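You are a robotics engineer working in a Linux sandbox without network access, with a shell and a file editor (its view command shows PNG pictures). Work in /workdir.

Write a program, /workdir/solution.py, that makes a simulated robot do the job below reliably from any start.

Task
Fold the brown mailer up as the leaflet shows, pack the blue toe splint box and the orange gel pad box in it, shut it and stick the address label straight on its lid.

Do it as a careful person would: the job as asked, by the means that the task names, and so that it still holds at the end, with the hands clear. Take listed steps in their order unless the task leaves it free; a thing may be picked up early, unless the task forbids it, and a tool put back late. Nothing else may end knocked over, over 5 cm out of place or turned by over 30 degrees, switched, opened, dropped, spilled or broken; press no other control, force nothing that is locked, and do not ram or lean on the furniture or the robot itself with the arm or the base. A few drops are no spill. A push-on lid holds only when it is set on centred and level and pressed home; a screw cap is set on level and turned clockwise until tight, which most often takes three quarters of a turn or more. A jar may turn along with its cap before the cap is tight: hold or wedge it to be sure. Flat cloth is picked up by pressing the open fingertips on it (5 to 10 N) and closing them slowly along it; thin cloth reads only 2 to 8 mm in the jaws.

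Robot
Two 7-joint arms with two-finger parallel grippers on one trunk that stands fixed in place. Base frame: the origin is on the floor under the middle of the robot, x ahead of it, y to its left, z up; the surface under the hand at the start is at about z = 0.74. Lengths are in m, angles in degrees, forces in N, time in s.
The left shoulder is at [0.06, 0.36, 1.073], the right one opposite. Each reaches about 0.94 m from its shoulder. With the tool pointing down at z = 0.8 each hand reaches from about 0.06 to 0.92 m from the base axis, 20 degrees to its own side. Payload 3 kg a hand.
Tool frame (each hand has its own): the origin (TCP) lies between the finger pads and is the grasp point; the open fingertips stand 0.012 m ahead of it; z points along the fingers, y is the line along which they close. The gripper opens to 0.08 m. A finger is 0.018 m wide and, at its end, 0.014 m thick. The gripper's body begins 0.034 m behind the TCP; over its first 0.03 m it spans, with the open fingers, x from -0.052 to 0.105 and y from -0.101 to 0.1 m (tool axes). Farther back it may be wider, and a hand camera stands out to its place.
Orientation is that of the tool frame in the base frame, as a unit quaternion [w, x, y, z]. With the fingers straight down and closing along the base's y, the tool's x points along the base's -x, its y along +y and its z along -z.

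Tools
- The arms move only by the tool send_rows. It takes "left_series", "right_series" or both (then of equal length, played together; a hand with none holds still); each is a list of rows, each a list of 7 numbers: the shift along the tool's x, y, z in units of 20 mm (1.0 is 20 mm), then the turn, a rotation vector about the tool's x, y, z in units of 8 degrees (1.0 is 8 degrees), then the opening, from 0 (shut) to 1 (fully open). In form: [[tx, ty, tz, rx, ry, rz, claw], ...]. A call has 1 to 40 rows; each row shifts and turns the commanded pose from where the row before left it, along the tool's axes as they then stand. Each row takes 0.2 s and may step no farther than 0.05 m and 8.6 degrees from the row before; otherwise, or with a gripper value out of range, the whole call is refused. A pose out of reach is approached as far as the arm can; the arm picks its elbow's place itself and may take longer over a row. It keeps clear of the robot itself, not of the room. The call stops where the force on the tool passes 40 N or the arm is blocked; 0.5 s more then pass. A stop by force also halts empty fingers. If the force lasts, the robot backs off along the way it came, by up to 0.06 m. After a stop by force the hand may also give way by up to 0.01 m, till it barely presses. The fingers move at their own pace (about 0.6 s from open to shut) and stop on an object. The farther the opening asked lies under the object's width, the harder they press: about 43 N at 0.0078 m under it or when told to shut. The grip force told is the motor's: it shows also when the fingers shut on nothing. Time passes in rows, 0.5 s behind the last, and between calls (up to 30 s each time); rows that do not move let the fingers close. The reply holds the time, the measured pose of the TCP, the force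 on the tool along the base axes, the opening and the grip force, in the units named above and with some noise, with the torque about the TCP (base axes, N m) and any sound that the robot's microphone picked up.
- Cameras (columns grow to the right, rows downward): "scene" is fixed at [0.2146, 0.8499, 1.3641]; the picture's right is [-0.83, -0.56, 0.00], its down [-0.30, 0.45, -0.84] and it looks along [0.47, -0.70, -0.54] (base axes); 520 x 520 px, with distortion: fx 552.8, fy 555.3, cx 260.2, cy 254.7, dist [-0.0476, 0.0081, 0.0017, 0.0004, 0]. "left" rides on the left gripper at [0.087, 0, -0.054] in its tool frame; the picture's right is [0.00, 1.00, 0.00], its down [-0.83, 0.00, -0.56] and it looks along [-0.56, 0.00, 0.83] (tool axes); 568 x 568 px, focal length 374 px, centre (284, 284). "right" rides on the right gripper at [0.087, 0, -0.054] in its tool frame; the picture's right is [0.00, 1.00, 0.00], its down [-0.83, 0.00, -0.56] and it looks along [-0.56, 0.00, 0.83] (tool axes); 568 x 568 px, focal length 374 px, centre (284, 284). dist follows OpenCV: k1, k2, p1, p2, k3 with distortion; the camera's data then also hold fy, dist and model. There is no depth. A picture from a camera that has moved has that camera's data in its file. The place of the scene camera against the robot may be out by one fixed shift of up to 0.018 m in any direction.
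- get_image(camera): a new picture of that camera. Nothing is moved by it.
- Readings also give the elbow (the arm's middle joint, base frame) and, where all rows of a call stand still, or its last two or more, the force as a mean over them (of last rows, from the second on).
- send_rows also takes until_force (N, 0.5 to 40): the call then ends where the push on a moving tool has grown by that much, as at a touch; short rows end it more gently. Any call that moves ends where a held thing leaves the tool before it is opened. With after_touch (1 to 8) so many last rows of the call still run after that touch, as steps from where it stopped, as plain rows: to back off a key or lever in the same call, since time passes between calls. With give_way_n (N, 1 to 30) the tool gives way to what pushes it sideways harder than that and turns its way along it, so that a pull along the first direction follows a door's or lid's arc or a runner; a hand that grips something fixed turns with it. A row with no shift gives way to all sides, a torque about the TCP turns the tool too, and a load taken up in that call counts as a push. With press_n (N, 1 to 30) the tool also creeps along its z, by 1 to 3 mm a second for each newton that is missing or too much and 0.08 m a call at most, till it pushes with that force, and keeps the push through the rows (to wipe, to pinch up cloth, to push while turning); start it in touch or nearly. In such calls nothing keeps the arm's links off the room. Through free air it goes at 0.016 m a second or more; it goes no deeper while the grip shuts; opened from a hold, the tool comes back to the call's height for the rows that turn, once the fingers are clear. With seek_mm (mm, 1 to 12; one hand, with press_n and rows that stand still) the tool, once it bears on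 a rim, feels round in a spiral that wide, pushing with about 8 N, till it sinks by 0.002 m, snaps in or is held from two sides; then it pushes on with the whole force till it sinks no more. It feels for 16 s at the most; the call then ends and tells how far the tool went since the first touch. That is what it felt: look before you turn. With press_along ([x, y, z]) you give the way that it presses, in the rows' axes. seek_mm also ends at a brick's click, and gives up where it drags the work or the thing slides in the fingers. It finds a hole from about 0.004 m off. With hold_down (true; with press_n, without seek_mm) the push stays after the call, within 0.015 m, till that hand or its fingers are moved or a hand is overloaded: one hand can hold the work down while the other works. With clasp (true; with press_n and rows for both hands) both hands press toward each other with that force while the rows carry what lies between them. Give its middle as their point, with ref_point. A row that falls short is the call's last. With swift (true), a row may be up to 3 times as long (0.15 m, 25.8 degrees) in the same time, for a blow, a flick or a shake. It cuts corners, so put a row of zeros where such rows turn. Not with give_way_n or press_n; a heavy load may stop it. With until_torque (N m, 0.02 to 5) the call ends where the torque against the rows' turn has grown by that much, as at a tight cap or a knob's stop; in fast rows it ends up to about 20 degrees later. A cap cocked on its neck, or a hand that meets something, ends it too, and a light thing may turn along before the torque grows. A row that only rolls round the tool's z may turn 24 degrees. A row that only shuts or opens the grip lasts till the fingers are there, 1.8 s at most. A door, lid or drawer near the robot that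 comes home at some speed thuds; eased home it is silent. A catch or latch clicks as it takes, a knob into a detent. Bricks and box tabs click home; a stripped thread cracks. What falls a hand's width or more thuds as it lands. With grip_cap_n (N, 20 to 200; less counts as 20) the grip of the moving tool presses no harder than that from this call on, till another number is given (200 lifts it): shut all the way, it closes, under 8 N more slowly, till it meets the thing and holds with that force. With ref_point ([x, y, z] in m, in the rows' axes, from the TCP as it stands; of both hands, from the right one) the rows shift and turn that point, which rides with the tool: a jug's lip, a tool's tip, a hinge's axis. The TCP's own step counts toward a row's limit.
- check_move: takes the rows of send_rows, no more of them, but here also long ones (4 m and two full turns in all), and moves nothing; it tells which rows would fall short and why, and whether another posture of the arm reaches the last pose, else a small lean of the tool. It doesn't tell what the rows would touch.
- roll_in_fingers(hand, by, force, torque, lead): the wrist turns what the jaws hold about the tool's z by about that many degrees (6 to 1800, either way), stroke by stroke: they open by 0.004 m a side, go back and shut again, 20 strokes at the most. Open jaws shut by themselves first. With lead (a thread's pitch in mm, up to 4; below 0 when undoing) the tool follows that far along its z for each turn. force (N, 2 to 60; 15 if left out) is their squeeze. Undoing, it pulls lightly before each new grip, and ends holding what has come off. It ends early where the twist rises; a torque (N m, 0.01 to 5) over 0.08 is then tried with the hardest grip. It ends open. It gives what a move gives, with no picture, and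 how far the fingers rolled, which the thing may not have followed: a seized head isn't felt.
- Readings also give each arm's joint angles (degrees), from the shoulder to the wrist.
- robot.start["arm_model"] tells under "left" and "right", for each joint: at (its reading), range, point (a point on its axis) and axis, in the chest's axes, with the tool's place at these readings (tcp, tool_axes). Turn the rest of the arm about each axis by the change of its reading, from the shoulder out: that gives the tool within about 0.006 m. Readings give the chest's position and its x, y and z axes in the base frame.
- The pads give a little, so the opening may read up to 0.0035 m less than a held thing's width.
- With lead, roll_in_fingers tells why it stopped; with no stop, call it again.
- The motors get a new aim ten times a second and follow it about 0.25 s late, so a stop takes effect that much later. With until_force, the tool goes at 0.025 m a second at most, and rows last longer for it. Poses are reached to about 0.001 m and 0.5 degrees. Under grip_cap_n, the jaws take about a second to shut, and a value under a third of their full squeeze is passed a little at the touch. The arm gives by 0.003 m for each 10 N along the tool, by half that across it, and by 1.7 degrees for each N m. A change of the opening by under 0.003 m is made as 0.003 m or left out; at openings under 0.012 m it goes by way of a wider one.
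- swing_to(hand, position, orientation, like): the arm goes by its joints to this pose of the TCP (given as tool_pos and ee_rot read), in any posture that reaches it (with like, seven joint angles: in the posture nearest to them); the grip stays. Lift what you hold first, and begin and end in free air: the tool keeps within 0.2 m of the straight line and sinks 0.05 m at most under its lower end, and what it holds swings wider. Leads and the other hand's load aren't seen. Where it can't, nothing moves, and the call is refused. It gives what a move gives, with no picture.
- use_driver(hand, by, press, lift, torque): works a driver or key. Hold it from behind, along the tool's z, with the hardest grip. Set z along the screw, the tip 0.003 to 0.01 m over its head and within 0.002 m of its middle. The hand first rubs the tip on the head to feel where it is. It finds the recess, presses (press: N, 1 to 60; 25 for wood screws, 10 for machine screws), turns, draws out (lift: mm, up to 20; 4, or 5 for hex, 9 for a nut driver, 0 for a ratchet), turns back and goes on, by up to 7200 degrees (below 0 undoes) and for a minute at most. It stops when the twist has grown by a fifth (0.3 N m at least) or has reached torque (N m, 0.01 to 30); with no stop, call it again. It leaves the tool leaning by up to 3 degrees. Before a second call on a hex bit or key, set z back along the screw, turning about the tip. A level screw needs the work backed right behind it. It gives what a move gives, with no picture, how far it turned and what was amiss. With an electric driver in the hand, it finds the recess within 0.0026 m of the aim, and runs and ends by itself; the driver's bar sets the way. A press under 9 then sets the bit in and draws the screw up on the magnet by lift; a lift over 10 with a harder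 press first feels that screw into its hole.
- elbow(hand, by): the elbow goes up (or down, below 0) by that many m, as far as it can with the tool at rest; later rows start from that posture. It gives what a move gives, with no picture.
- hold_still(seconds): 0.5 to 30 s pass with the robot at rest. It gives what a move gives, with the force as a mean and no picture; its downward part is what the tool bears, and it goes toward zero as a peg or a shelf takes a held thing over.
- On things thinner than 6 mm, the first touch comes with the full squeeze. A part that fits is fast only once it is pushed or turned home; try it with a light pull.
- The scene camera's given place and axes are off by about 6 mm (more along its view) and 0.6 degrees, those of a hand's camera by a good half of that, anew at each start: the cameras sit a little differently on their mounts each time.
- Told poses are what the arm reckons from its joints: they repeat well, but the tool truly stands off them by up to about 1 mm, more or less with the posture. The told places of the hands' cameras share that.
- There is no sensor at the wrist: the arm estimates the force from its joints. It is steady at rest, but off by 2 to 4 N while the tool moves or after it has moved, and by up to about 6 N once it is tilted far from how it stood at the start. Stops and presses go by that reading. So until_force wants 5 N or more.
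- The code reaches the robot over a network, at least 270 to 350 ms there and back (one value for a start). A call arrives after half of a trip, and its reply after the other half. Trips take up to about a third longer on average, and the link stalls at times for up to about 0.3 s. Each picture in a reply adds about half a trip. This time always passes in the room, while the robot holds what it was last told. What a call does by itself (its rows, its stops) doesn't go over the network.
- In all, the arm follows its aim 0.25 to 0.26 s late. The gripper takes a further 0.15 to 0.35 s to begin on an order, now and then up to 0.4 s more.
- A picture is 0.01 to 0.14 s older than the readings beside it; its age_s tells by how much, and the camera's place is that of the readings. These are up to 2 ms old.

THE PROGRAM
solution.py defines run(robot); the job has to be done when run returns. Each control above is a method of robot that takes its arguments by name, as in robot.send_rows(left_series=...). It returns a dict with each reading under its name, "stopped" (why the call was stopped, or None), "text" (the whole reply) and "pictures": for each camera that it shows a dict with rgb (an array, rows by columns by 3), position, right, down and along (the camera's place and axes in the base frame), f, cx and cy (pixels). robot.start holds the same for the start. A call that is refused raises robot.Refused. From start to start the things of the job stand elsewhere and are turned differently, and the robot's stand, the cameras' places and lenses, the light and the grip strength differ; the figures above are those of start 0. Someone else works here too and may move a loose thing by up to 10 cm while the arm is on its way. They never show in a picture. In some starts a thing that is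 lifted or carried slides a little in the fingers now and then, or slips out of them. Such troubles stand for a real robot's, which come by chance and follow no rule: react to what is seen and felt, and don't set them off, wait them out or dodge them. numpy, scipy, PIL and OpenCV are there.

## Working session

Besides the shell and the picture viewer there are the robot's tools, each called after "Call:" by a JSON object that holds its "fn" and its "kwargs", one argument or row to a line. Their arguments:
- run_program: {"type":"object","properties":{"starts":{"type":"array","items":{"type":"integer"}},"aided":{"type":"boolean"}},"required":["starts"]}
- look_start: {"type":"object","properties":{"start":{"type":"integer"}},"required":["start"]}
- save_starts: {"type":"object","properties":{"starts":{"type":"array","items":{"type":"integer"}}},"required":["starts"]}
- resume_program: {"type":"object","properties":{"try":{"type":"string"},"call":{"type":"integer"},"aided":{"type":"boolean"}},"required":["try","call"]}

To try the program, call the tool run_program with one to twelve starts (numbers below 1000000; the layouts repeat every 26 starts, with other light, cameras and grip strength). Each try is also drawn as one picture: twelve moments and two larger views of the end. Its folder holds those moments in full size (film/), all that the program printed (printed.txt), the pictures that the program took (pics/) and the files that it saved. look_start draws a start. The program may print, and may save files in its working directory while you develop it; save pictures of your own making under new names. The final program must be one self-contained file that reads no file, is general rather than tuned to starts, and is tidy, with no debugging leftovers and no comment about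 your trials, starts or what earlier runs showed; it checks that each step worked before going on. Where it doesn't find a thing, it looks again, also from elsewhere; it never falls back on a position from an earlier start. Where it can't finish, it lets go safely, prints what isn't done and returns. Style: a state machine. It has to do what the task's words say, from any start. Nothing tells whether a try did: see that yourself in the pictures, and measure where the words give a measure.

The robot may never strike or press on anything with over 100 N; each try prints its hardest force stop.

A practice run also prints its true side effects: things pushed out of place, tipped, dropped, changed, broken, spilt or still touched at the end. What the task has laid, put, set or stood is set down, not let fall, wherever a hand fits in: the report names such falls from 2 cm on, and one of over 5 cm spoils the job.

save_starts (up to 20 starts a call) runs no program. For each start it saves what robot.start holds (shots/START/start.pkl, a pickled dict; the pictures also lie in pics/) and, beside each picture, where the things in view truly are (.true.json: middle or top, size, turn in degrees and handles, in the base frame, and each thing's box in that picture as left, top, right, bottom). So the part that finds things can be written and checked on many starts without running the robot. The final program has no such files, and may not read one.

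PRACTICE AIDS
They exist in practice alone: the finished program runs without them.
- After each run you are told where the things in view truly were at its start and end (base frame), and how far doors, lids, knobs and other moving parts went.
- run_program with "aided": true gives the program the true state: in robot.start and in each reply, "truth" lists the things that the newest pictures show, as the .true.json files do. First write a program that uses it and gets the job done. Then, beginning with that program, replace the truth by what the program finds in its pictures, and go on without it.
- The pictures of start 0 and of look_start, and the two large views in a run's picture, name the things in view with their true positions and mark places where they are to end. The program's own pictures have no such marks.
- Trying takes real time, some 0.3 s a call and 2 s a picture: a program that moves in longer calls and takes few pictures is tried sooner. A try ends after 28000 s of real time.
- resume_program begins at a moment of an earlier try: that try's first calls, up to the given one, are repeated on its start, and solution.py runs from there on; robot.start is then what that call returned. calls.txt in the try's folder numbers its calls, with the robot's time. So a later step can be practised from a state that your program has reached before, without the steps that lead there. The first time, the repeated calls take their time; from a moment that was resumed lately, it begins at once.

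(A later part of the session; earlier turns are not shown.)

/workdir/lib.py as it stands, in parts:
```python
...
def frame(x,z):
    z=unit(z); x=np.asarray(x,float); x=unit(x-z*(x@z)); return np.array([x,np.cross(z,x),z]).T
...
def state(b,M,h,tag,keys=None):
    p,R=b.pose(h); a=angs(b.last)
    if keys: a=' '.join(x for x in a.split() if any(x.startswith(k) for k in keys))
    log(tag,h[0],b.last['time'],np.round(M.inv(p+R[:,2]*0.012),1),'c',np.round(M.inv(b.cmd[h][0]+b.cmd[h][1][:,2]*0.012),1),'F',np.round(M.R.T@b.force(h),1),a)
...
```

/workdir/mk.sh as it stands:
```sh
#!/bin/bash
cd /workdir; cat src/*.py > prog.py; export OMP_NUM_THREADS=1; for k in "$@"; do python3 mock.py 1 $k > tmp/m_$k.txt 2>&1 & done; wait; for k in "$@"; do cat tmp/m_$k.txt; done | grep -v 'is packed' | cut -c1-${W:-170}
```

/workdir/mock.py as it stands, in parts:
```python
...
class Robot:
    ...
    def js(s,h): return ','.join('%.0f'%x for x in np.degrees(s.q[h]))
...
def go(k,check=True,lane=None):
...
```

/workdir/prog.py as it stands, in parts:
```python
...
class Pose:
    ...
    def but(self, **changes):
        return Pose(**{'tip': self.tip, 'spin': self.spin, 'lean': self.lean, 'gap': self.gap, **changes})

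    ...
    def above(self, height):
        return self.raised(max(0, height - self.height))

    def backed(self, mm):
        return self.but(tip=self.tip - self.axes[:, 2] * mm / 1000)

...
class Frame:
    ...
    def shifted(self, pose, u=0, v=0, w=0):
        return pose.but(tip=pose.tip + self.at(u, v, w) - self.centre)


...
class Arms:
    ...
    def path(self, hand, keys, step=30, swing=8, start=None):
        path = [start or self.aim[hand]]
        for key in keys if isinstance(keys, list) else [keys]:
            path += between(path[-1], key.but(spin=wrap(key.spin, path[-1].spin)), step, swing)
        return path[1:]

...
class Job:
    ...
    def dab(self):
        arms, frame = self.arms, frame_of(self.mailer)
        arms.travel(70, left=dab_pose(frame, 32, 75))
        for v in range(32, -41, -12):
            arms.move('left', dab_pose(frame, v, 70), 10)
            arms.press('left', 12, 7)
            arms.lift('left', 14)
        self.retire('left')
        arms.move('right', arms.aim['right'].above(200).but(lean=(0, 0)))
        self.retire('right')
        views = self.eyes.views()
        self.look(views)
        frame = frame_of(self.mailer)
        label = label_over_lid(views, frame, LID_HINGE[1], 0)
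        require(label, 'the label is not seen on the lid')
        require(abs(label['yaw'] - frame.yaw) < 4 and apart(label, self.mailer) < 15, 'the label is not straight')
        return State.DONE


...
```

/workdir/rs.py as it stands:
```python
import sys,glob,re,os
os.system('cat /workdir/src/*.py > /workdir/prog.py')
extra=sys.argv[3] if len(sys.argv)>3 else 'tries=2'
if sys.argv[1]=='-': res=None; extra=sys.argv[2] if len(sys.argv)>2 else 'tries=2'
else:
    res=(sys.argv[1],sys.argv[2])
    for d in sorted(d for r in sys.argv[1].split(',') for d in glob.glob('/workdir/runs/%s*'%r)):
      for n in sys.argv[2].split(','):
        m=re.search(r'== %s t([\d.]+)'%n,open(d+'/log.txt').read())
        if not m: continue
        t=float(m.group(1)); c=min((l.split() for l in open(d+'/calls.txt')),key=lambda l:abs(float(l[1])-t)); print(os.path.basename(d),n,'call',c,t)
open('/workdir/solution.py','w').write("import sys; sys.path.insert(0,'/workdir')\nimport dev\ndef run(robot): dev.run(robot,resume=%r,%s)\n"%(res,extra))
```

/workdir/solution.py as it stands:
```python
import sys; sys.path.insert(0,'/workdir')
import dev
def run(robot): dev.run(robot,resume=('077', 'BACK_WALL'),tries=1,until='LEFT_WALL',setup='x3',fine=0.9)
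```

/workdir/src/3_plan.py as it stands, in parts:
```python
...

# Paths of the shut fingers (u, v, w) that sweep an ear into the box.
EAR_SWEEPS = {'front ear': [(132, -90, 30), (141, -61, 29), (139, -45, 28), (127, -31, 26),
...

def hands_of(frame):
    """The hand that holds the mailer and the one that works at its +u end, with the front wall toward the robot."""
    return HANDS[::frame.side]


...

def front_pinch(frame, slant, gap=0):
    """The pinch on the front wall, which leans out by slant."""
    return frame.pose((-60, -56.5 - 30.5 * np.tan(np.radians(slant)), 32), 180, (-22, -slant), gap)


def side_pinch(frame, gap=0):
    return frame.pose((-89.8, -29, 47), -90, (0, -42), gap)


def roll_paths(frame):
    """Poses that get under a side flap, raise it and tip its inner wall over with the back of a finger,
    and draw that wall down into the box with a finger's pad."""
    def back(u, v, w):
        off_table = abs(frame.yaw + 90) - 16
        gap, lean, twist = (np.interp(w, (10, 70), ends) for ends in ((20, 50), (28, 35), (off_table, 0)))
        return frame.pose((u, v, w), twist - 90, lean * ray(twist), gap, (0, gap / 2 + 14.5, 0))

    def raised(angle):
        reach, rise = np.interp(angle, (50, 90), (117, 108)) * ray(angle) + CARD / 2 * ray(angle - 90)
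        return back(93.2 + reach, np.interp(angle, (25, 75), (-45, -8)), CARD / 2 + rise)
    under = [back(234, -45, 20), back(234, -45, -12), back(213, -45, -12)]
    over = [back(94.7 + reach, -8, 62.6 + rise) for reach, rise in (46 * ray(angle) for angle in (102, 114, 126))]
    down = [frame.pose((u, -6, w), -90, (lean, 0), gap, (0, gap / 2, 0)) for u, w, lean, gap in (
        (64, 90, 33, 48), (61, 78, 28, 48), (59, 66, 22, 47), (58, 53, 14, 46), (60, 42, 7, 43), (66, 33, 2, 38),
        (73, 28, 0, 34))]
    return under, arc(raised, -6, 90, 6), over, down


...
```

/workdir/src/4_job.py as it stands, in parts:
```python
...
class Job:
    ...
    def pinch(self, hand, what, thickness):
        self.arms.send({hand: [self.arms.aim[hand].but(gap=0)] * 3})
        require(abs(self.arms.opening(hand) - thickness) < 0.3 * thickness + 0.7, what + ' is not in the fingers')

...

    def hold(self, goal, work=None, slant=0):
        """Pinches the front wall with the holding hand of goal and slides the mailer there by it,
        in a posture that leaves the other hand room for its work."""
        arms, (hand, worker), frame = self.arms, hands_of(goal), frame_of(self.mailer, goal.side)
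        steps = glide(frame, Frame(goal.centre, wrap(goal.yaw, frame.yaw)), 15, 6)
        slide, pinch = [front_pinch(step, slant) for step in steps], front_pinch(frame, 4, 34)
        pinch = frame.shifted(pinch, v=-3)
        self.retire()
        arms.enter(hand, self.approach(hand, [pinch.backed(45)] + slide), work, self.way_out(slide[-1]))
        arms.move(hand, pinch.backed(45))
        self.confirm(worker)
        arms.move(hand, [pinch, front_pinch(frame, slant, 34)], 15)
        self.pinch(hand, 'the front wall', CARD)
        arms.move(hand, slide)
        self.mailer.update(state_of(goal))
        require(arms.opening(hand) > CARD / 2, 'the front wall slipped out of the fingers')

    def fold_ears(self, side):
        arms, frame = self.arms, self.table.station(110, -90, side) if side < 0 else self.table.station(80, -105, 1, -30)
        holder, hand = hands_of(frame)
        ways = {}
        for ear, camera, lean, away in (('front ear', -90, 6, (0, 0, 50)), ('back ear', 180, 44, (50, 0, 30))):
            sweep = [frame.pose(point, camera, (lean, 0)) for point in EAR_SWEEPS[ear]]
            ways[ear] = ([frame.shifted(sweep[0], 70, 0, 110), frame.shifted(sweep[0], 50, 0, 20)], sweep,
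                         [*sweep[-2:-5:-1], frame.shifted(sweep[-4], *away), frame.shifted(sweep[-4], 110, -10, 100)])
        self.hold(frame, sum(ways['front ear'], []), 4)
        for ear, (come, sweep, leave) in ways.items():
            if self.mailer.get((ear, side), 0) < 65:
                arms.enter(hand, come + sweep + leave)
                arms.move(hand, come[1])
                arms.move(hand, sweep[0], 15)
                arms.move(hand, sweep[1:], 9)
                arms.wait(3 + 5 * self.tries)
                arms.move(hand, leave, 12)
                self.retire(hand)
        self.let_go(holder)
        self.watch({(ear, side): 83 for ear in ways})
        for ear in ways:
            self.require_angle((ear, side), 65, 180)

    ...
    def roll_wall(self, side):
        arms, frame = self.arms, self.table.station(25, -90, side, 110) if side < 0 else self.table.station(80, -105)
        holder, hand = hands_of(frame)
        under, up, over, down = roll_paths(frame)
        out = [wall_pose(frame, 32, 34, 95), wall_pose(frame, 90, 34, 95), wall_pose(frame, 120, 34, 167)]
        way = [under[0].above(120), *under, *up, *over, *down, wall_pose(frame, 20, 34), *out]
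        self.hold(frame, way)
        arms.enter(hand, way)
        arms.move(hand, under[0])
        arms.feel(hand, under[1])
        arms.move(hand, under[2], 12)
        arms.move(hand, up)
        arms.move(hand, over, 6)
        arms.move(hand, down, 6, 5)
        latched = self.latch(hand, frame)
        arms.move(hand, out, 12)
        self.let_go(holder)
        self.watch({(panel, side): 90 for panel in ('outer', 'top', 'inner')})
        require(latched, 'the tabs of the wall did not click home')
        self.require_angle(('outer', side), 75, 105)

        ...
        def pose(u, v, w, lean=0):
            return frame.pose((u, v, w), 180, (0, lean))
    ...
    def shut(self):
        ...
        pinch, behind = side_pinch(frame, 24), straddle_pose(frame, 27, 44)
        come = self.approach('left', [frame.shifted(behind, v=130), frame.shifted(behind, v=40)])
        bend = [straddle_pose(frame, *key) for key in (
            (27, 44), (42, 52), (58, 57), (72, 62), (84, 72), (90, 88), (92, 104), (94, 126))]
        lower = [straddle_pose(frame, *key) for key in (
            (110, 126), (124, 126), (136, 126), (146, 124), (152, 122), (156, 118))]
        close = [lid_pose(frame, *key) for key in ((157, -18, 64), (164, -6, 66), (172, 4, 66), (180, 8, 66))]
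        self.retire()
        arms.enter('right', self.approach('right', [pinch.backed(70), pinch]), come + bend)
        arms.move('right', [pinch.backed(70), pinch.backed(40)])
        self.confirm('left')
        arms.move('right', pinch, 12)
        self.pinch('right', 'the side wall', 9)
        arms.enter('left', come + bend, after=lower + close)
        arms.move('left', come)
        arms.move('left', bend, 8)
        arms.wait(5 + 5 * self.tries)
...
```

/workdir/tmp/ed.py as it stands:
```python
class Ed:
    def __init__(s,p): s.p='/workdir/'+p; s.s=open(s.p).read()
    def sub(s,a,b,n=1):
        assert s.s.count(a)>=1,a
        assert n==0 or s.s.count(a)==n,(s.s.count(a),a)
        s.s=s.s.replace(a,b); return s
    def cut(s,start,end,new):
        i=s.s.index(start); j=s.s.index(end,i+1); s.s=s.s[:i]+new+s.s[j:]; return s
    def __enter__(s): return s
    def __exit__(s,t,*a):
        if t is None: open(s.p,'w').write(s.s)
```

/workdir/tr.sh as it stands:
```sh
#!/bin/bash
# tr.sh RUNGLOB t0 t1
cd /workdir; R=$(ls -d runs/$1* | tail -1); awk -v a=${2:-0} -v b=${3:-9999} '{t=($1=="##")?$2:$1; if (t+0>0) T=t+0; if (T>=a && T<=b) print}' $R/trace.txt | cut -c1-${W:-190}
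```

```bash
cd /workdir && sed -n 1,200p mock.py | grep -n "track_mailer\|look\|heard" | head; ./mk.sh 9 10 0:0.18 | tail -30; python3 rs.py 077 BACK_WALL "tries=2,fine=1.5" | head -1
```

```text
14:        r={'stopped':None,'heard':'click','text':'every row is in reach','time':s.t}
79:    P.Eyes.views=views; P.track_mailer=lambda v,s,f:dict(s); P.find_good=lambda v,n,*a:dict(J.table.things[n]); P.find_feeder=lambda *a:J.table.things['feeder']; P.find_label=lambda *a:L; P.label_over_lid=lambda v,f,*a:P.state_of(f)
  File "/workdir/prog.py", line 1096, in step
    self.state, self.tries = getattr(self, self.state.name.lower())(), 0
                             ~~~~~~~~~~~~~~~~~~~~~~~~~~~~~~~~~~~~~~^^
  File "/workdir/prog.py", line 1328, in wings
    self.require_angle(('wing', side), 79, 100)
    ~~~~~~~~~~~~~~~~~~^^^^^^^^^^^^^^^^^^^^^^^^^
  File "/workdir/prog.py", line 1163, in require_angle
    require(low <= self.mailer[hinge] <= high, 'the %s stands at %.0f degrees' % (name, self.mailer[hinge]))
                   ~~~~~~~~~~~^^^^^^^
KeyError: ('wing', 1)
Traceback (most recent call last):
  File "/workdir/mock.py", line 99, in <module>
    for k in sys.argv[2:]: go(int(k.split(':')[0]),sys.argv[1]=='1',float((k+':0').split(':')[1]))
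                           ~~^^^^^^^^^^^^^^^^^^^^^^^^^^^^^^^^^^^^^^^^^^^^^^^^^^^^^^^^^^^^^^^^^^^^^
  File "/workdir/mock.py", line 88, in go
    T.plan_drag=plan2; before=dict(T.things); J.run()
                                              ~~~~~^^
  File "/workdir/prog.py", line 1084, in run
    self.step()
    ~~~~~~~~~^^
  File "/workdir/prog.py", line 1096, in step
    self.state, self.tries = getattr(self, self.state.name.lower())(), 0
                             ~~~~~~~~~~~~~~~~~~~~~~~~~~~~~~~~~~~~~~^^
  File "/workdir/prog.py", line 1328, in wings
    self.require_angle(('wing', side), 79, 100)
    ~~~~~~~~~~~~~~~~~~^^^^^^^^^^^^^^^^^^^^^^^^^
  File "/workdir/prog.py", line 1163, in require_angle
    require(low <= self.mailer[hinge] <= high, 'the %s stands at %.0f degrees' % (name, self.mailer[hinge]))
                   ~~~~~~~~~~~^^^^^^^
KeyError: ('wing', 1)
077_start0 BACK_WALL call ['118', '247.6', 's', 'swing_to'] 247.6
```

```bash
cd /workdir && sed -i 's/P.track_mailer=lambda v,s,f:dict(s)/P.track_mailer=lambda v,s,f:{**s,**f}/' mock.py && ./mk.sh 9 10 0:0.18 | tail -30; sed -n 20,70p mock.py | cut -c1-200
```

```text
10 lane 0.14 t 921 pics 59 {'blue': '15,82', 'orange': '-9,98'} l124>(155 0)+175 c31 r0 0.0s | l124>(155 0)+75 c60 r0 0.0s | l124>(32 0)-90 c61 r0 0.0s
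     WIl0 WIr-0 WIr7 WIl8 WIl0 WIr-0 WIl23 WIr-6 WIl0 WIr-0 TUl0 TUr-0 TUr4 TUl45 TUl0 TUr-0 BAr28 BAl-5 BAl0 BAr-0 FRl11 FRr-5 FRl0 FRr-0 LEr28 LEl-0 LEl0 LEl1 LEl0 LEr-
     WINGS AA 51 r.wrist/l6 L7,28,11,140,-23,13,-50 R56,34,-8,118,51,38,-85 159
     FRONT_WALL left lid 6 cam 328
     LEFT_EARS HH 10 body/block 411
     LEFT_EARS left lid -11 cam 433
     RIGHT_EARS HH 10 block/body 482
     RIGHT_EARS right lid -11 cam 504
     PACK_BLUE left lid 6 fing+ 705
     PACK_ORANGE left lid 6 fing+ 734
     SHUT reach right -44 [0.65 0.08 0.93] 764
     SHUT limit right 2 33,86,10,8,0,101,-145 763
     SHUT sw AA -33 r.cable/w L-6,-2,-0,128,0,53,-96 R32,58,57,45,-56,85,-110 770
     SHUT sw HH -5 wrist/body 770
     LABEL right lid 3 pad- 875
0 lane 0.18 t 877 pics 55 {'orange': '-37,174'} l124>(155 0)+10 c23 r34 0.5s | l124>(32 0)-90 c71 r0 0.0s
     WIl0 WIr-0 WIr7 WIl-6 WIl0 WIr-0 WIl29 WIr-3 WIl0 WIr-0 TUl0 TUr-0 TUr3 TUl41 TUl0 TUr-0 BAr18 BAl10 BAl0 BAr-0 FRl11 FRr-21 FRl0 FRr-0 LEr21 LEl1 LEl0 LEl-6 LEl0 LE
     WINGS limit left 6 7,-7,-8,168,54,30,-140 60
     WINGS AA 51 r.wrist/l6 L3,24,10,150,-32,7,-46 R61,34,-6,119,53,35,-81 110
     TUCK left orange 12 body 174
     FRONT_WALL left lid 6 cam 279
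     FRONT_WALL sw AA 52 r.block/w L11,31,6,133,-10,17,-64 R61,9,-12,132,39,35,-77 286
     LEFT_EARS HH 10 body/block 363
     LEFT_EARS left lid -11 cam 385
     RIGHT_EARS HH 10 block/body 433
     RIGHT_EARS right lid -11 cam 455
     LEFT_WALL limit left 7 6,-5,-6,167,70,30,-52 560
     PACK_BLUE left lid 6 fing+ 659
     PACK_ORANGE left lid 6 fing+ 689
     LABEL right lid 4 pad+ 831
    def note(s,key,v,info):
        key=(s.job.state.name,key)
        if v<s.worst.get(key,(1e9,))[0]: s.worst[key]=(round(float(v)),info,round(s.t))
    def send_rows(s,left_series=None,right_series=None,**kw):
        S={'left':left_series,'right':right_series}; n=len(left_series or right_series); s.calls+=1; assert 0<n<=40
        for i in range(n):
            for h,rows in S.items():
                if rows:
                    r=np.array(rows[i]); assert np.linalg.norm(r[:3])*.02<=.05 and np.linalg.norm(r[3:6])*8<=8.6,(s.job.state,r)
                    s.p[h]=s.p[h]+s.R[h]@r[:3]*.02; s.R[h]=s.R[h]@P.turn(r[3:6]*8); s.g[h]=r[6]
                    if s.check:
                        s.q[h],e=G.ARM[h].track(s.p[h],s.R[h],s.q[h])
                        if e>3: s.note('reach '+h,-e,np.round(s.p[h],2))
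                        m=np.degrees(np.minimum(s.q[h]-G.ARM[h].lim[:,0],G.ARM[h].lim[:,1]-s.q[h]))
                        if m.min()<8: s.note('limit '+h,m.min(),s.js(h))
            s.t+=.2; s.seq.append((s.job.state.name,s.calls,{h:(s.p[h].copy(),s.R[h].copy(),s.g[h]) for h in P.HANDS}))
            if s.check and (i%2 or i==n-1): s.clear(S)
        s.t+=.9; return s.reply()
    def clear(s,S,tag=''):
        po={h:(s.p[h],s.R[h],s.g[h]) for h in P.HANDS}
        d=G.arm_arm(s.q,po)
        if d<55: s.note(tag+'AA',d,detail(s.q,s.g)[0][1]+' L'+s.js('left')+' R'+s.js('right'))
        if np.linalg.norm(s.p['left']-s.p['right'])<.3:
            d,a,b=G.hand_hand(po['left'],po['right'])
            if d<15: s.note(tag+'HH',d,a+'/'+b)
        if s.job.table:
            for h in P.HANDS:
                if S.get(h) and s.p[h][2]<1.0:
                    X,N=G.hand_world(po[h]); X=X[::3]; N=N[::3]
                    if tag and (X[:,2].min()-.74)*1000<90: s.note(tag+h+' low',(X[:,2].min()-.74)*1000,N[X[:,2].argmin()])
                    for name,st in s.job.table.things.items():
                        size=P.GOODS.get(name,P.FEEDER_SIZE)
                        if name!='feeder' and (s.job.taken_at or s.job.state.name in('SHUT','LABEL','DAB') or s.job.state.name[:4] in('PACK','CLEA')): continue
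                        d=np.maximum(P.clearance(st,size,X),(X[:,2]-.74)*1000-size[2])
                        if d.min()<(30 if tag else 12): s.note(tag+h+' '+name,d.min(),N[d.argmin()])
                    if s.job.mailer.get('back') and not s.sliding():
                        pts=np.vstack([np.linspace(a,b,8) for sol,nm in zip(P.MAILER.solids(s.job.mailer),P.MAILER.panels) if nm in('lid','tuck') or nm[0]=='wing' for a,b in zip(sol,np.roll(sol,1,0))]
                        d,nm,_=G.hand_vs_points(po[h],pts)
                        if d<(30 if tag else 8) and (tag or not(h=='left' and s.job.state.name in('BACK_WALL','SHUT','LABEL','DAB'))): s.note(tag+h+' lid',d,nm)
    def sliding(s):
        f=sys._getframe()
        while f:
            if f.f_code.co_name=='move' and f.f_back.f_code.co_name=='hold' and f.f_locals['keys'] is f.f_back.f_locals['slide']: return True
            f=f.f_back
    def js(s,h): return ','.join('%.0f'%x for x in np.degrees(s.q[h]))
    def swing_to(s,hand,position,orientation,like):
        p=np.array(position); R=P.Rotation.from_quat(np.roll(orientation,-1)).as_matrix(); s.t+=3.5; q0=s.q[hand]
        q,e=G.ARM[hand].near(p,R,np.radians(like)); s.sw.append('%s%s%.0f'%(s.job.state.name[:2],hand[0],like[2]))
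        if e>3: s.note('swing reach '+hand,-e,np.round(p,2))
        for k in np.linspace(0,1,12)[1:-1]:
            s.q[hand]=q0+(q-q0)*k; s.p[hand],s.R[hand]=G.ARM[hand].fk(s.q[hand])[:2]
```

```bash
cd /workdir && python3 - <<'E'
import sys; sys.path.insert(0,'tmp')
from ed import Ed
with Ed('src/3_plan.py') as e:
    e.cut("# Paths of the shut fingers (u, v, w)","def hands_of",'''# The shut fingers (u, v, w, lean) as they sweep an ear into the box.
EAR_SWEEPS = {
    'front ear': [(132, -90, 30, 6), (141, -61, 29, 6), (139, -45, 28, 6), (127, -31, 26, 6),
                  (112, -22, 25, 6), (95, -18, 25, 6), (82, -23, 25, 6), (73, -28, 25, 6)],
    'back ear': [(113, 128, 22, 53), (114, 110, 22, 53), (122, 96, 22, 49), (131, 79, 22, 44), (135, 58, 22, 44),
                 (128, 38, 22, 44), (111, 25, 22, 44), (92, 22, 22, 44), (82, 27, 22, 44), (76, 34, 22, 44)]}


''')
    e.sub("def roll_paths(frame):",'''def ear_paths(frame, ear):
    """Poses that come in from the side, sweep an ear into the box and leave it there."""
    camera, away = (-90, (0, 0, 50)) if ear == 'front ear' else (180, (50, 0, 30))
    sweep = [frame.pose(key[:3], camera, (key[3], 0)) for key in EAR_SWEEPS[ear]]
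    return ([frame.shifted(sweep[0], 70, 0, 110), frame.shifted(sweep[0], 50, 0, 20)], sweep,
            [*sweep[-2:-5:-1], frame.shifted(sweep[-4], *away), frame.shifted(sweep[-4], 110, -10, 100)])


def roll_paths(frame):''')
with Ed('src/4_job.py') as e:
    e.cut("        ways = {}\n","        self.hold(frame, sum(ways","        ways = {ear: ear_paths(frame, ear) for ear in EAR_SWEEPS}\n")
E
./mk.sh 9 10 0:0.18 | grep -v "^     WIl" | tail -50
```

```text
9 lane 0.10 t 910 pics 57 {'blue': '11,8'} l124>(51 52)+0 c55 r29 0.6s | l124>(155 0)+171 c68 r0 0.0s | l124>(155 0)+71 c83 r0 0.0s | l124>(32 0)-90 c83 r0 0.0s
     WINGS limit left 7 10,-5,8,167,68,27,-136 94
     WINGS AA 51 r.wrist/l6 L17,26,8,145,-22,10,-44 R54,27,-4,131,55,32,-90 144
     FRONT_WALL left lid 6 cam 313
     LEFT_EARS HH 10 body/block 397
     RIGHT_EARS HH 10 block/body 467
     PACK_BLUE left lid 6 fing+ 691
     PACK_ORANGE left lid 6 fing+ 723
     SHUT AA 51 l.body/w L5,8,16,141,63,35,-34 R28,45,6,99,71,32,-120 782
     LABEL right lid 4 pad- 864
10 lane 0.14 t 920 pics 59 {'blue': '15,82', 'orange': '-9,98'} l124>(155 0)+175 c31 r0 0.0s | l124>(155 0)+75 c60 r0 0.0s | l124>(32 0)-90 c61 r0 0.0s
     WINGS AA 51 r.wrist/l6 L7,28,11,140,-23,13,-50 R56,34,-8,118,51,38,-85 159
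     FRONT_WALL left lid 6 cam 328
     LEFT_EARS HH 10 body/block 411
     RIGHT_EARS HH 10 block/body 482
     RIGHT_EARS right feeder 6 body 501
     PACK_BLUE left lid 6 fing+ 705
     PACK_ORANGE left lid 6 fing+ 734
     SHUT reach right -44 [0.65 0.08 0.93] 764
     SHUT limit right 2 33,86,10,8,0,101,-145 763
     SHUT sw AA -33 r.cable/w L-6,-2,-0,128,0,53,-96 R32,58,57,45,-56,85,-110 769
     SHUT sw HH -5 wrist/body 769
     LABEL right lid 3 pad- 875
0 lane 0.18 t 876 pics 55 {'orange': '-37,174'} l124>(155 0)+10 c23 r34 0.6s | l124>(32 0)-90 c71 r0 0.0s
     WINGS limit left 6 7,-7,-8,168,54,30,-140 60
     WINGS AA 51 r.wrist/l6 L3,24,10,150,-32,7,-46 R61,34,-6,119,53,35,-81 110
     TUCK left orange 12 body 174
     FRONT_WALL left lid 6 cam 279
     FRONT_WALL sw AA 52 r.block/w L11,31,6,133,-10,17,-64 R61,9,-12,132,39,35,-77 286
     LEFT_EARS HH 10 body/block 363
     RIGHT_EARS HH 10 block/body 433
     LEFT_WALL limit left 7 6,-5,-6,167,70,30,-52 560
     PACK_BLUE left lid 6 fing+ 659
     PACK_ORANGE left lid 6 fing+ 688
     LABEL right lid 4 pad+ 831
```

```bash
cd /workdir && python3 - <<'E'
import sys; sys.path.insert(0,'tmp')
from ed import Ed
with Ed('src/3_plan.py') as e:
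    e.sub("frame.shifted(sweep[0], 70, 0, 110), frame.shifted(sweep[0], 50, 0, 20)]","frame.shifted(sweep[0], 55, 0, 110), frame.shifted(sweep[0], 20, 0, 35)]")
with Ed('src/4_job.py') as e:
    e.sub("[pinch.backed(70), pinch]), come + bend)","[pinch.backed(70), pinch]), come + bend, [pinch.backed(100)])")
E
./mk.sh 10 3 4 8 | grep -v "^     WIl" | grep -v "lid [346] \|HH 10\|AA 5[0-9]"
```

```text
10 lane 0.14 t 919 pics 59 {'blue': '15,82', 'orange': '-9,98'} l124>(155 0)+175 c31 r0 0.1s | l124>(155 0)+75 c60 r0 0.0s | l124>(32 0)-90 c61 r0 0.0s
     SHUT reach right -44 [0.65 0.08 0.93] 762
     SHUT limit right 2 33,86,10,8,0,101,-145 761
     SHUT sw AA -33 r.cable/w L-6,-2,-0,128,0,53,-96 R32,58,57,45,-56,85,-110 768
     SHUT sw HH -5 wrist/body 768
3 lane 0.10 t 921 pics 61 {'blue': '60,136', 'orange': '21,106'} r124>(87 -108)+45 c94 r29 0.7s | l124>(155 0)+105 c93 r0 0.0s | l124>(155 0)+5 c93 r0 0.0s | l124>(32 0)-
4 lane 0.10 t 928 pics 61 {'blue': '-6,283', 'orange': '-12,141'} r124>(75 -103)+51 c61 r12 0.7s | l124>(155 0)+120 c87 r0 0.0s | l124>(155 0)+20 c87 r0 0.0s | l124>(32 0
8 lane 0.10 t 910 pics 60 {'blue': '22,46', 'orange': '-36,126'} l-124>(155 0)-103 c41 r0 0.0s | l124>(155 0)-4 c94 r0 0.0s | l124>(32 0)-90 c69 r0 0.0s
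     WINGS AA 35 r.block/l6 L39,32,-7,104,6,44,-63 R-1,4,28,122,-2,55,-63 70
     DAB limit right 0 3,34,28,98,-164,-30,26 902
     DAB reach right -124 [ 0.55 -0.01  0.95] 904
```

```bash
cd /workdir && python3 - <<'E'
import sys; sys.path.insert(0,'tmp')
from ed import Ed
with Ed('src/4_job.py') as e:
    e.sub("arms.aim['right'].above(200).but(lean=(0, 0)))","arms.aim['right'].above(200))")
E
cat src/*.py > prog.py; sed -n 1,19p mock.py | cut -c1-220; sed -n 70,100p mock.py | cut -c1-260; nproc
```

```text
"""runs prog.Job offline on a perfect robot, with the expected states in place of vision, and checks clearances"""
import sys, numpy as np, pickle, time, prog as P, geom as G
sys.path.insert(0,'/workdir/tmp')
from k4 import detail
from data import load,true_pose
class Refused(Exception): pass
class Robot:
    Refused=Refused
    def __init__(s,k,check=True):
        s.start=pickle.load(open('/workdir/shots/0/start.pkl','rb')); s.p={};s.R={};s.g={};s.t=0;s.check=check; s.q={h:G.ARM[h].q0.copy() for h in P.HANDS}; s.job=None; s.worst={}; s.seq=[]; s.sw=[]; s.calls=0
        for h in P.HANDS:
            w,x,y,z=s.start[h+'_ee_rot']; s.p[h]=np.array(s.start[h+'_tool_pos']); s.R[h]=P.Rotation.from_quat([x,y,z,w]).as_matrix(); s.g[h]=1
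    def reply(s):
        r={'stopped':None,'heard':'click','text':'every row is in reach','time':s.t}
        for h in P.HANDS:
            r[h+'_joint angles']=np.degrees(s.q[h]); q=P.Rotation.from_matrix(s.R[h]).as_quat(); r[h+'_ee_rot']=[q[3],*q[:3]]; r[h+'_tool_pos']=s.p[h].copy(); st=s.job.state.name
            tip=(s.p[h]+0.012*s.R[h][:,2])[2]; r[h+'_force']=[0,0,max(0,(0.743-tip)*3000) if h in s.job.arms.bearing and st not in('LABEL','DAB') else 12*(tip<0.805 and st in('LABEL','DAB'))]
            r[h+'_opening']=max(s.g[h]*.08,.047 if h=='left' and st in('CLEAR','PACK_BLUE','PACK_ORANGE') else .009 if st=='SHUT' and abs(s.R[h][2,2])<.8 else .003)
        return r
            s.q[hand]=q0+(q-q0)*k; s.p[hand],s.R[hand]=G.ARM[hand].fk(s.q[hand])[:2]
            if s.check: s.clear({hand:1},'sw ')
        s.q[hand],s.p[hand],s.R[hand]=q,p,R; return s.reply()
    def hold_still(s,seconds): s.t+=seconds+.4; return s.reply()
    def check_move(s,**k): return s.reply()
def go(k,check=True,lane=None):
    d,t=load(k); c,yaw=true_pose(t); R=Robot(k,check); J=P.Job(R); R.job=J; st=lambda n:{'x':t[n]['centre'][0]*1000,'y':t[n]['centre'][1]*1000,'yaw':t[n]['yaw']}
    L=st('address label'); pics=[0]
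    def views(self,hands=P.HANDS): pics[0]+=len(hands); R.t+=.5*len(hands); return [None]*len(hands)
    P.Eyes.views=views; P.track_mailer=lambda v,s,f:{**s,**f}; P.find_good=lambda v,n,*a:dict(J.table.things[n]); P.find_feeder=lambda *a:J.table.things['feeder']; P.find_label=lambda *a:L; P.label_over_lid=lambda v,f,*a:P.state_of(f)
    J.mailer={'x':c[0]*1000,'y':c[1]*1000,'yaw':yaw}; T=J.table=P.Table(.45 if k in(3,4,8,10) else .4,LEFT[k])
    T.things={'blue':st('blue toe splint box'),'orange':st('orange gel pad box'),'feeder':P.state_of(P.Frame(P.frame_of(L).at(0,48),L['yaw']))}; T.choose_lane(); T.lane=lane or T.lane; J.state=P.State.CLEAR
    J.arms.travel(200,**{h:P.overhead(np.array([.68,c[1]+.15*s]),200,spin=-150*s) for h,s in P.OUTWARD.items()}); R.worst={}
    plan=P.Table.plan_drag; legs=[]
    def plan2(m,g):
        t0=time.time(); r=plan(T,m,g); fr=P.glide(P.frame_of(m),r[0],20,6,50); rim=P.MAILER.footprint(m); rim=P.frame_of(m).of(rim)
        cl=min(P.clearance(s,z,f.centre+rim@f.axes.T/1000).min() for f in fr for s,z in T.others())
        legs.append('%s%d>(%.0f %.0f)%+.0f c%.0f r%.0f %.1fs'%(r[1][0],r[2],(r[0].centre[0]-T.edge)*1000,(r[0].centre[1]-T.lane)*1000,r[0].yaw-m['yaw'],cl,T.drag_risk(fr,rim)[0],time.time()-t0)); return r
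    T.plan_drag=plan2; before=dict(T.things); J.run()
    print(k,'lane %.2f t %.0f pics %d'%(T.lane,R.t,pics[0]),{n:'%.0f,%.0f'%(s['x']-before[n]['x'],s['y']-before[n]['y']) for n,s in T.things.items() if s!=before[n]},' | '.join(legs))
    print('    ',*R.sw)
    for key,v in R.worst.items(): print('    ',*key,*v)
try: LEFT=pickle.load(open('tmp/left.pkl','rb'))
except Exception:
    import v8; LEFT={}
    for k in range(13):
        V,t,E=v8.views(k); e=.45 if k in(3,4,8,10) else .4; LEFT[k]=P.table_edge([V[8]],1,np.arange(.5,.95,.002),np.arange(e+.03,e+.6,.004))
    pickle.dump(LEFT,open('tmp/left.pkl','wb'))
if __name__=='__main__':
    for k in sys.argv[2:]: go(int(k.split(':')[0]),sys.argv[1]=='1',float((k+':0').split(':')[1]))
2
```

```bash
cd /workdir && cat > tmp/c5.py <<'E'
import sys; sys.path.insert(0,'/workdir')
import mock, prog as P, numpy as np
sw=mock.Robot.swing_to; sr=mock.Robot.send_rows
def a(s,hand,**k):
    r=sw(s,hand,**k)
    if s.job.state.name==sys.argv[2]: print('%.0f swing'%s.t,hand,np.round(k['position'],2),np.round(k['like']),s.js(hand))
    return r
def b(s,**k):
    r=sr(s,**k)
    if s.job.state.name==sys.argv[2]: print('%.0f rows'%s.t,*[(h,np.round(s.p[h],2).tolist(),s.js(h)) for h in P.HANDS if h+'_series' in k])
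    return r
mock.Robot.swing_to=a; mock.Robot.send_rows=b
mock.go(int(sys.argv[1]))
E
python3 tmp/c5.py 10 SHUT | head -24 | cut -c1-170
```

```text
739 rows ('left', [0.53, 0.11, 0.96], '2,6,26,129,-4,46,-59') ('right', [0.59, -0.08, 1.02], '28,11,0,111,-0,57,-62')
743 swing left [0.59 0.36 1.02] [  0.   0.   0. 126.   0.  54. -90.] -0,0,-0,126,0,54,-90
746 swing right [0.47 0.06 0.94] [ 44.  11.   1. 130.  32.  24. -73.] 44,11,1,130,32,24,-73
748 rows ('right', [0.47, 0.06, 0.82], '39,27,9,126,47,11,-89')
750 rows ('right', [0.48, 0.08, 0.78], '38,35,9,119,46,14,-89')
752 rows ('right', [0.48, 0.08, 0.78], '38,35,9,119,46,14,-89')
756 rows ('right', [0.64, 0.08, 0.78], '31,73,8,43,4,83,-147')
759 swing left [0.57 0.41 1.02] [ -6.  -2.   0. 129.   0.  53. -96.] -6,-2,-0,128,0,53,-96
761 rows ('right', [0.64, 0.08, 0.78], '31,73,8,43,4,83,-147')
763 rows ('right', [0.65, 0.08, 0.93], '32,82,62,8,-61,99,-140')
764 rows ('left', [0.57, 0.41, 1.02], '-6,-2,-0,128,0,53,-96') ('right', [0.65, 0.08, 0.93], '32,84,89,8,-88,101,-140')
768 swing right [ 0.57 -0.03  1.02] [ 33.  13.  -0. 108.   0.  58. -57.] 33,13,0,108,-0,58,-57
772 swing right [0.66 0.06 0.91] [  26.   37.    4.   95.   58.   41. -104.] 26,37,4,95,58,41,-104
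774 rows ('right', [0.66, 0.08, 0.83], '27,48,6,89,61,36,-109')
776 rows ('right', [0.66, 0.1, 0.8], '29,54,7,84,61,34,-108')
778 rows ('right', [0.66, 0.1, 0.8], '29,54,7,84,61,34,-108')
781 swing left [0.55 0.47 0.96] [-28.  18.  -2. 118.  49.  85. -53.] -28,18,-2,118,49,85,-53
784 rows ('left', [0.55, 0.38, 0.86], '-22,25,3,125,57,70,-59')
791 rows ('left', [0.55, 0.19, 0.89], '-1,13,14,134,55,39,-33')
798 rows ('right', [0.66, 0.1, 0.8], '29,54,7,84,61,34,-108')
800 rows ('right', [0.66, 0.04, 0.87], '24,40,5,96,60,39,-110')
803 swing right [ 0.57 -0.14  1.02] [ 23.   5.  -0. 120.   0.  55. -67.] 23,5,0,120,-0,55,-67
808 rows ('left', [0.55, 0.11, 0.83], '39,28,-8,116,-22,51,48')
811 rows ('left', [0.55, 0.1, 0.82], '17,25,10,128,8,24,19')
```

```bash
cd /workdir && python3 - <<'E'
import sys; sys.path.insert(0,'tmp')
from ed import Ed
with Ed('src/3_plan.py') as e:
    e.cut("def front_pinch(","def side_pinch",'''def front_pinch(frame, lean, gap=0):
    """The pinch on the front wall, which takes on the hand's lean along v."""
    return frame.pose((-60, -56.5 + 30.5 * np.tan(np.radians(lean[1])), 32), 180, lean, gap)


''')
with Ed('src/4_job.py') as e:
    e.sub("def hold(self, goal, work=None, slant=0):","def hold(self, goal, work=None, lean=(0, 0)):")
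    e.sub("slide, pinch = [front_pinch(step, slant) for step in steps], front_pinch(frame, 4, 34)\n        pinch = frame.shifted(pinch, v=-3)",
          "slide, pinch = [front_pinch(step, lean) for step in steps], frame.shifted(front_pinch(frame, lean, 34), v=-4)")
    e.sub("front_pinch(frame, slant, 34)","front_pinch(frame, lean, 34)")
    e.sub("sum(ways['front ear'], []), 4)","sum(ways['front ear'], []), (-22, -4))       # leaning out, so that the ear clears the base")
    e.sub("self.hold(frame, way)","self.hold(frame, way, (-22, 0))")
E
./mk.sh 10 3 8 9| grep -v "^     WIl" | grep -v "lid [346] \|HH 10\|AA 5[0-9]";  python3 rs.py 077 BACK_WALL "tries=2,fine=1.5" | head -1
```

```text
10 lane 0.14 t 918 pics 59 {'blue': '15,82', 'orange': '-9,98'} l124>(155 0)+175 c31 r0 0.1s | l124>(155 0)+75 c60 r0 0.0s | l124>(32 0)-90 c61 r0 0.0s
3 lane 0.10 t 920 pics 61 {'blue': '60,136', 'orange': '21,106'} r124>(87 -108)+45 c94 r29 0.7s | l124>(155 0)+105 c93 r0 0.0s | l124>(155 0)+5 c93 r0 0.0s | l124>(32 0)-
8 lane 0.10 t 909 pics 60 {'blue': '22,46', 'orange': '-36,126'} l-124>(155 0)-103 c41 r0 0.0s | l124>(155 0)-4 c94 r0 0.0s | l124>(32 0)-90 c69 r0 0.0s
     WINGS AA 35 r.block/l6 L39,32,-7,104,6,44,-63 R-1,4,28,122,-2,55,-63 70
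9 lane 0.10 t 907 pics 57 {'blue': '11,8'} l124>(51 52)+0 c55 r29 0.7s | l124>(155 0)+171 c68 r0 0.1s | l124>(155 0)+71 c83 r0 0.0s | l124>(32 0)-90 c83 r0 0.0s
     WINGS limit left 7 10,-5,8,167,68,27,-136 94
077_start0 BACK_WALL call ['118', '247.6', 's', 'swing_to'] 247.6
```

Call:
{"fn": "resume_program", "kwargs": {
  "try": "077_start0",
  "call": 118,
  "aided": true
}}

```text
start 0: the program ran to its end; ended at 1058 s after 356 calls; force stops 0; side effects: none; picture: runs/081_start0/film.png
truly, at the start (base frame, m): brown mailer middle [0.694, 0.113, 0.741], turned 80.0 degrees; blue toe splint box middle [0.656, 0.538, 0.749], turned -137.0 degrees; brown mailer inside top [0.69, 0.114, 0.743], turned 80.0 degrees; orange gel pad box middle [0.532, 0.385, 0.748], turned 79.0 degrees; address label middle [0.759, -0.125, 0.815], turned -103.0 degrees; label feeder middle [0.801, -0.135, 0.777], turned -103.0 degrees; brown mailer left inner wall middle [0.661, -0.075, 0.741], turned to 0.0 degrees (shut 90.0, open 0.0); brown mailer left wall top middle [0.666, -0.042, 0.741], turned to 0.0 degrees (shut 90.0, open 0.0); brown mailer left outer wall middle [0.672, -0.009, 0.741], turned to -0.0 degrees (shut 90.0, open 0.0); brown mailer left front ear middle [0.758, -0.015, 0.741], turned to -0.0 degrees (shut 90.0, open 0.0); brown mailer left back ear middle [0.59, 0.015, 0.741], turned to 0.0 degrees (shut 90.0, open 0.0); brown mailer right lid wing middle [0.542, 0.247, 0.741], turned to 0.0 degrees (shut 90.0, open 0.0); brown mailer tuck flap middle [0.444, 0.158, 0.741], turned to -0.0 degrees (shut 90.0, open 0.0); brown mailer lid middle [0.524, 0.144, 0.741], turned to -0.0 degrees (shut 90.0, open 0.0); brown mailer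 left lid wing middle [0.505, 0.041, 0.741], turned to 0.0 degrees (shut 90.0, open 0.0); brown mailer right back ear middle [0.63, 0.242, 0.741], turned to 0.0 degrees (shut 90.0, open 0.0)
truly, at the end (base frame, m): address label middle [0.525, 0.098, 0.802], turned 0.0 degrees; brown mailer front wall middle [0.525, 0.04, 0.772], turned to 89.2 degrees (shut 90.0, open 0.0); brown mailer tuck flap middle [0.525, 0.043, 0.771], turned to 88.4 degrees (shut 90.0, open 0.0); brown mailer lid middle [0.525, 0.097, 0.8], turned to 91.2 degrees (shut 90.0, open 0.0); brown mailer left wall top middle [0.435, 0.097, 0.803], turned to 80.7 degrees (shut 90.0, open 0.0); brown mailer right wall top middle [0.615, 0.098, 0.803], turned to 76.6 degrees (shut 90.0, open 0.0); brown mailer left lid wing middle [0.443, 0.097, 0.778], turned to 89.0 degrees (shut 90.0, open 0.0); brown mailer right lid wing middle [0.607, 0.098, 0.778], turned to 89.0 degrees (shut 90.0, open 0.0); brown mailer left inner wall middle [0.438, 0.097, 0.774], turned to 98.5 degrees (shut 90.0, open 0.0); brown mailer right inner wall middle [0.611, 0.098, 0.774], turned to 102.5 degrees (shut 90.0, open 0.0); brown mailer left outer wall middle [0.431, 0.097, 0.772], turned to 89.6 degrees (shut 90.0, open 0.0); brown mailer right outer wall middle [0.618, 0.098, 0.772], turned to 89.7 degrees (shut 90.0, open 0.0); brown mailer back wall middle [0.525, 0.153, 0.772], turned to 91.2 degrees (shut 90.0, open 0.0); label feeder middle [0.801, -0.135, 0.777], turned -103.0 degrees
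truly, parts that move: brown mailer left inner wall turns from 90 (shut) to 0 (open) degrees: 0 at the start, 0 to 109.9 on the way, 98.5 at the end; brown mailer left wall top turns from 90 (shut) to 0 (open) degrees: 0 at the start, 0 to 99.2 on the way, 80.7 at the end; brown mailer left outer wall turns from 90 (shut) to 0 (open) degrees: -0 at the start, -0.4 to 90.4 on the way, 89.6 at the end; brown mailer left front ear turns from 90 (shut) to 0 (open) degrees: -0 at the start, -0 to 148 on the way, 89.5 at the end; brown mailer left back ear turns from 90 (shut) to 0 (open) degrees: 0 at the start, -72.7 to 139.1 on the way, 89.5 at the end; brown mailer right lid wing turns from 90 (shut) to 0 (open) degrees: 0 at the start, 0 to 89 on the way, 89 at the end; brown mailer tuck flap turns from 90 (shut) to 0 (open) degrees: -0 at the start, -0 to 126.1 on the way, 88.4 at the end; brown mailer lid turns from 90 (shut) to 0 (open) degrees: -0 at the start, -113.6 to 91.3 on the way, 91.2 at the end
Could not pack the toe splint box: the blue box has moved.
The mailer is packed, shut and labelled.
```

```bash
cd /workdir; R=$(ls runs | tail -1); cut -c1-170 runs/$R/log.txt; T=$(grep "== RIGHT_WALL t" runs/$R/log.txt | sed 's/.* t\([0-9.]*\) .*/\1/'); ./tr.sh $R $T 9999 | grep -i "top=\|click" | cut -c1-150 | head -40
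```

```text
resumed 247.6 247.6
== BACK_WALL t247.6 real 0 
  255 track l1 q0.94 0.1s (433 99 -1.9) e(-0.4 0.3 0.1)
  314 track l2,r3 q0.96 0.4s (434 97 -1.5) e(0.2 -0.4 0.5) tuck 49/50 back 86/87 lid -60/-61
== FRONT_WALL t313.8 real 172 
  323 track r4 q0.74/0.74 0.4s (434 97 -1.6) e(0.3 -0.5 0.4)
  379 track l5,r6 q0.97 0.3s (435 99 -2.7) e(0.4 -0.1 0.3) front 78/79
== LEFT_EARS t378.6 real 323 
  386 track l7 q0.95 0.2s (436 99 -2.7) e(0.6 0.0 0.3)
  456 track l8,r9 q1.00 0.3s (512 100 -90.4) e(1.2 -0.5 0.6) Lbear 69/80 Lfear 82/85
== RIGHT_EARS t455.9 real 555 
  462 track r10 q0.98 0.2s (512 99 -90.3) e(1.1 -0.8 0.7) Lbear 69/80
  531 track l11,r12 q1.00 0.3s (483 131 -104.1) e(0.2 0.2 -0.1) Rbear 79/78 Lbear 69/80 Rfear 88/86
== RIGHT_WALL t530.7 real 755 
  536 track r13 q0.98 0.2s (483 131 -104.1) e(0.1 -0.0 -0.1) Lbear 69/80
  567 TEXT stopped in row 3 (right hand): the held thing left the tool; the commanded pose is now the measured one
  595 TEXT stopped in row 4 (right hand): the held thing left the tool; the commanded pose is now the measured one
  623 TEXT heard: click, click
  624 TEXT stopped in row 2 (right hand): the held thing left the tool; the commanded pose is now the measured one
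  645 track l14,r15 q1.00 0.4s (481 102 -104.9) e(0.5 -0.5 0.1) Lbear 68/79 Router 89/90? Rtop 102/80 Rinner 84/100?
== LEFT_WALL t645.2 real 1045 
  651 track l16 q0.98 0.2s (482 102 -104.8) e(0.8 0.1 0.2) Lbear 68/79 Rtop 102/80 Rinner 84/100
  724 TEXT heard: click, click
  750 track l17,r18 q0.98 0.5s (426 -9 -89.8) e(1.1 -0.5 0.2) Lbear 69/90 Rtop 102/80 Rinner 84/100 Louter 88/90 Ltop 104/81 Linner 83/98
== PACK_BLUE t750.2 real 1370 
  756 track l19 q0.99 0.2s (427 -9 -90.1) e(1.6 -0.0 -0.1) Rtop 103/80 Rinner 84/100 Ltop 104/81 Linner 82/98
  774 track l20,r21 q1.00 0.4s (491 100 -89.9) e(1.1 -0.5 0.1) lid -65/-65 Rtop 103/80 Rinner 84/100 Ltop 104/81 Linner 82/98
  781 good l22 q0.50 0.1s blue e(-0.8 1.5 0.2)
  783 good l23 q 0.0s blue NONE
783 PRINT Could not pack the toe splint box: the blue box has moved.
== PACK_BLUE1 t791.8 real 1428 
  797 track l24,r25 q1.00 0.3s (491 101 -89.9) e(1.2 -0.4 0.1) Rtop 103/80 Rinner 83/100 Ltop 105/81 Linner 81/98
  801 good l26 q 0.0s blue NONE
  807 good l27 q0.49 0.1s blue e(-0.4 1.8 -0.0)
  809 good l28 q0.49 0.1s blue e(-4.3 -1.4 -0.1)
  824 track r29 q1.00 0.2s (491 100 -89.8) e(0.9 -0.8 0.2) Rtop 103/80 Ltop 105/81 Linner 81/98
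  838 good l30 q0.92 0.1s blue e(-0.6 -0.0 0.0)
== PACK_ORANGE t838.4 real 1491 
  843 good l31 q0.74 0.0s orange e(-1.6 0.3 1.6)
  846 good l32 q0.45 0.0s orange e(-6.3 1.4 0.5)
  858 track r33 q1.00 0.2s (490 100 -89.6) e(1.2 -1.1 0.4) Rtop 103/80 Ltop 105/81 Linner 81/98
  872 good l34 q0.65 0.0s orange e(-0.4 0.4 -0.4)
== SHUT t871.9 real 1539 
  879 track l35 q0.99 0.2s (491 101 -89.9) e(1.7 0.7 0.1) Rtop 104/79 Rinner 83/100 Ltop 105/81 Linner 81/98
  898 track l36,r37 q1.00 0.3s (526 100 0.1) e(1.3 0.2 0.1) Rbear 80/90 lid -65/-65 Rtop 99/79 Rinner 83/100 Ltop 100/81 Linner 81/98
  905 track l38 q0.96 0.2s (526 99 0.1) e(1.3 -0.7 0.1) Rbear 80/90 Rtop 98/79 Rinner 83/100 Ltop 99/81
  963 track l39,r40 q0.99 0.4s (525 97 0.5) e(1.1 0.3 0.5) tuck 83/88 Rbear 79/90 lid 89/91 Rfear 80/90 Rtop 95/77 Rinner 83/102 Ltop 94/81 Linner 81/98
== LABEL t963.3 real 1736 
  968 feeder r41 q0.48/0.76 0.0s (805 -138 -102.9)
  968 label r41 q0.74 0.0s e(2.1 -2.7 -0.1)
  994 track l42 q0.92 0.2s (524 98 0.4) e(0.5 1.0 0.4) Rfear 79/90 Rtop 90/77 Rinner 83/102 Ltop 91/81 Linner 81/98
  994 _over_lid l42 q0.84 0.0s dev(-2.5 2.8 0.2) droop -31 e(0.4 6.1 0.7)
== DAB t1011.3 real 1845 
  1057 track l43,r44 q0.99 0.3s (526 97 0.4) e(0.6 -0.0 0.4) Rfear 79/90 Rtop 90/77 Rinner 83/102 Ltop 89/81 Linner 81/98
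  1057 _over_lid l43,r44 q0.84 0.0s dev(0.1 1.4 -0.0) droop 0 e(0.8 0.4 0.4)
1057 PRINT The mailer is packed, shut and labelled.
END t1056.8 real 1912 front=89 back=91 lid=91 tuck=88 Rfear=90 Rbear=90 Rwing=89 Router=90 Rtop=77 Rinner=102 Lfear=90 Lbear=90 Lwing=89 Louter=90 Ltop=81 Linner=98
 555.3  R16 (127 -8 87) F(-0 0 -1) g50.0 J44,17,-1,138,106,18,-43 back=78 Rfear=89 Rbear=88 Router=84 Rtop=7 Rinner=6
 557.4  R6 (101 -8 78) F(-1 -0 2) g50.0 Rbear=90 Router=90 Rtop=22 Rinner=13 M(482 102 -105 t1)
 561.2  R15 (88 -5 30) F(-4 -2 6) g34.0 J73,33,-27,126,33,27,36 Router=89 Rtop=63 Rinner=94 M(481 100 -105 t0)
 562.3  R1 (89 -2 29) F(-4 -3 3) g34.0 back=80 Rtop=61 Rinner=99 M(481 100 -105 t1)
 571.1  R1 (89 -1 21) F(4 -4 22) g9.6 Rtop=65 Rinner=114
 572.2  R1 (89 -1 21) F(6 -5 26) g10.0 Rtop=67 Rinner=112
 573.4  R1 (89 -1 20) F(7 -6 29) g10.4 Rtop=69 Rinner=110
 597.7  R1 (90 -2 21) F(-3 -1 2) g34.4 Rtop=62 Rinner=102 M(480 101 -105 t0)
 599.0  R2 (90 -2 28) F(-2 -1 1) g34.4 Router=89 Rtop=59 M(480 100 -105 t0)
 600.5  R1 (90 -2 28) F(-2 -1 2) g8.9 Router=90 Rtop=61 Rinner=119 M(480 101 -105 t0)
 614.8  R1 (89 -2 21) F(0 -1 7) g9.2 Rtop=62 M(480 101 -105 t0)
 615.9  R1 (89 -2 21) F(3 -4 14) g9.2 Rtop=66 Rinner=114 M(481 101 -105 t0)
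 617.0  R1 (89 -2 20) F(3 -3 19) g9.6 Rtop=70 Rinner=110
 618.0  R1 (89 -2 20) F(5 -4 26) g9.6 Rtop=72 Rinner=108
 619.1  R1 (89 -1 20) F(6 -5 28) g10.4 back=83 Rtop=75 Rinner=104
 620.2  R1 (88 -1 19) F(7 -6 31) g10.4 Rtop=79 Rinner=100 M(481 102 -105 t0)
##   623 TEXT heard: click, click
 624.2  R4 (89 -1 19) F(-1 -2 3) g9.6 Rtop=81
 670.8  L16 (-127 -9 87) F(-2 -1 -0) g49.6 J25,9,5,150,86,29,-51 Lfear=89 Lbear=89 Louter=85 Ltop=7 Linner=6 M(425 -10 -90 t0)
 672.9  L6 (-100 -9 78) F(-4 1 1) g49.6 Louter=90 Ltop=24 Linner=13
 676.8  L15 (-90 -7 29) F(2 -0 1) g34.0 J62,23,-19,143,25,17,19 Ltop=99 Linner=58 M(425 -9 -90 t0)
 680.5  L4 (-90 -3 30) F(1 -1 3) g11.5 Ltop=69 Linner=106 M(425 -10 -90 t0)
 724.1  L3 (-91 -2 25) F(-2 -1 6) g9.6 Ltop=80 Linner=100
##   724 TEXT heard: click, click
 866.9  L1 (0 1 33) F(-1 -0 -0) g55.5 Rtop=79 M(489 100 -90 t0)
 928.1  R1 (90 -29 47) F(1 2 0) g20.4 Rtop=77
## END t1056.8 real 1912 front=89 back=91 lid=91 tuck=88 Rfear=90 Rbear=90 Rwing=89 Router=90 Rtop=77 Rinner=102 Lfear=90 Lbear=90 Lwing=89 Louter=90 
```

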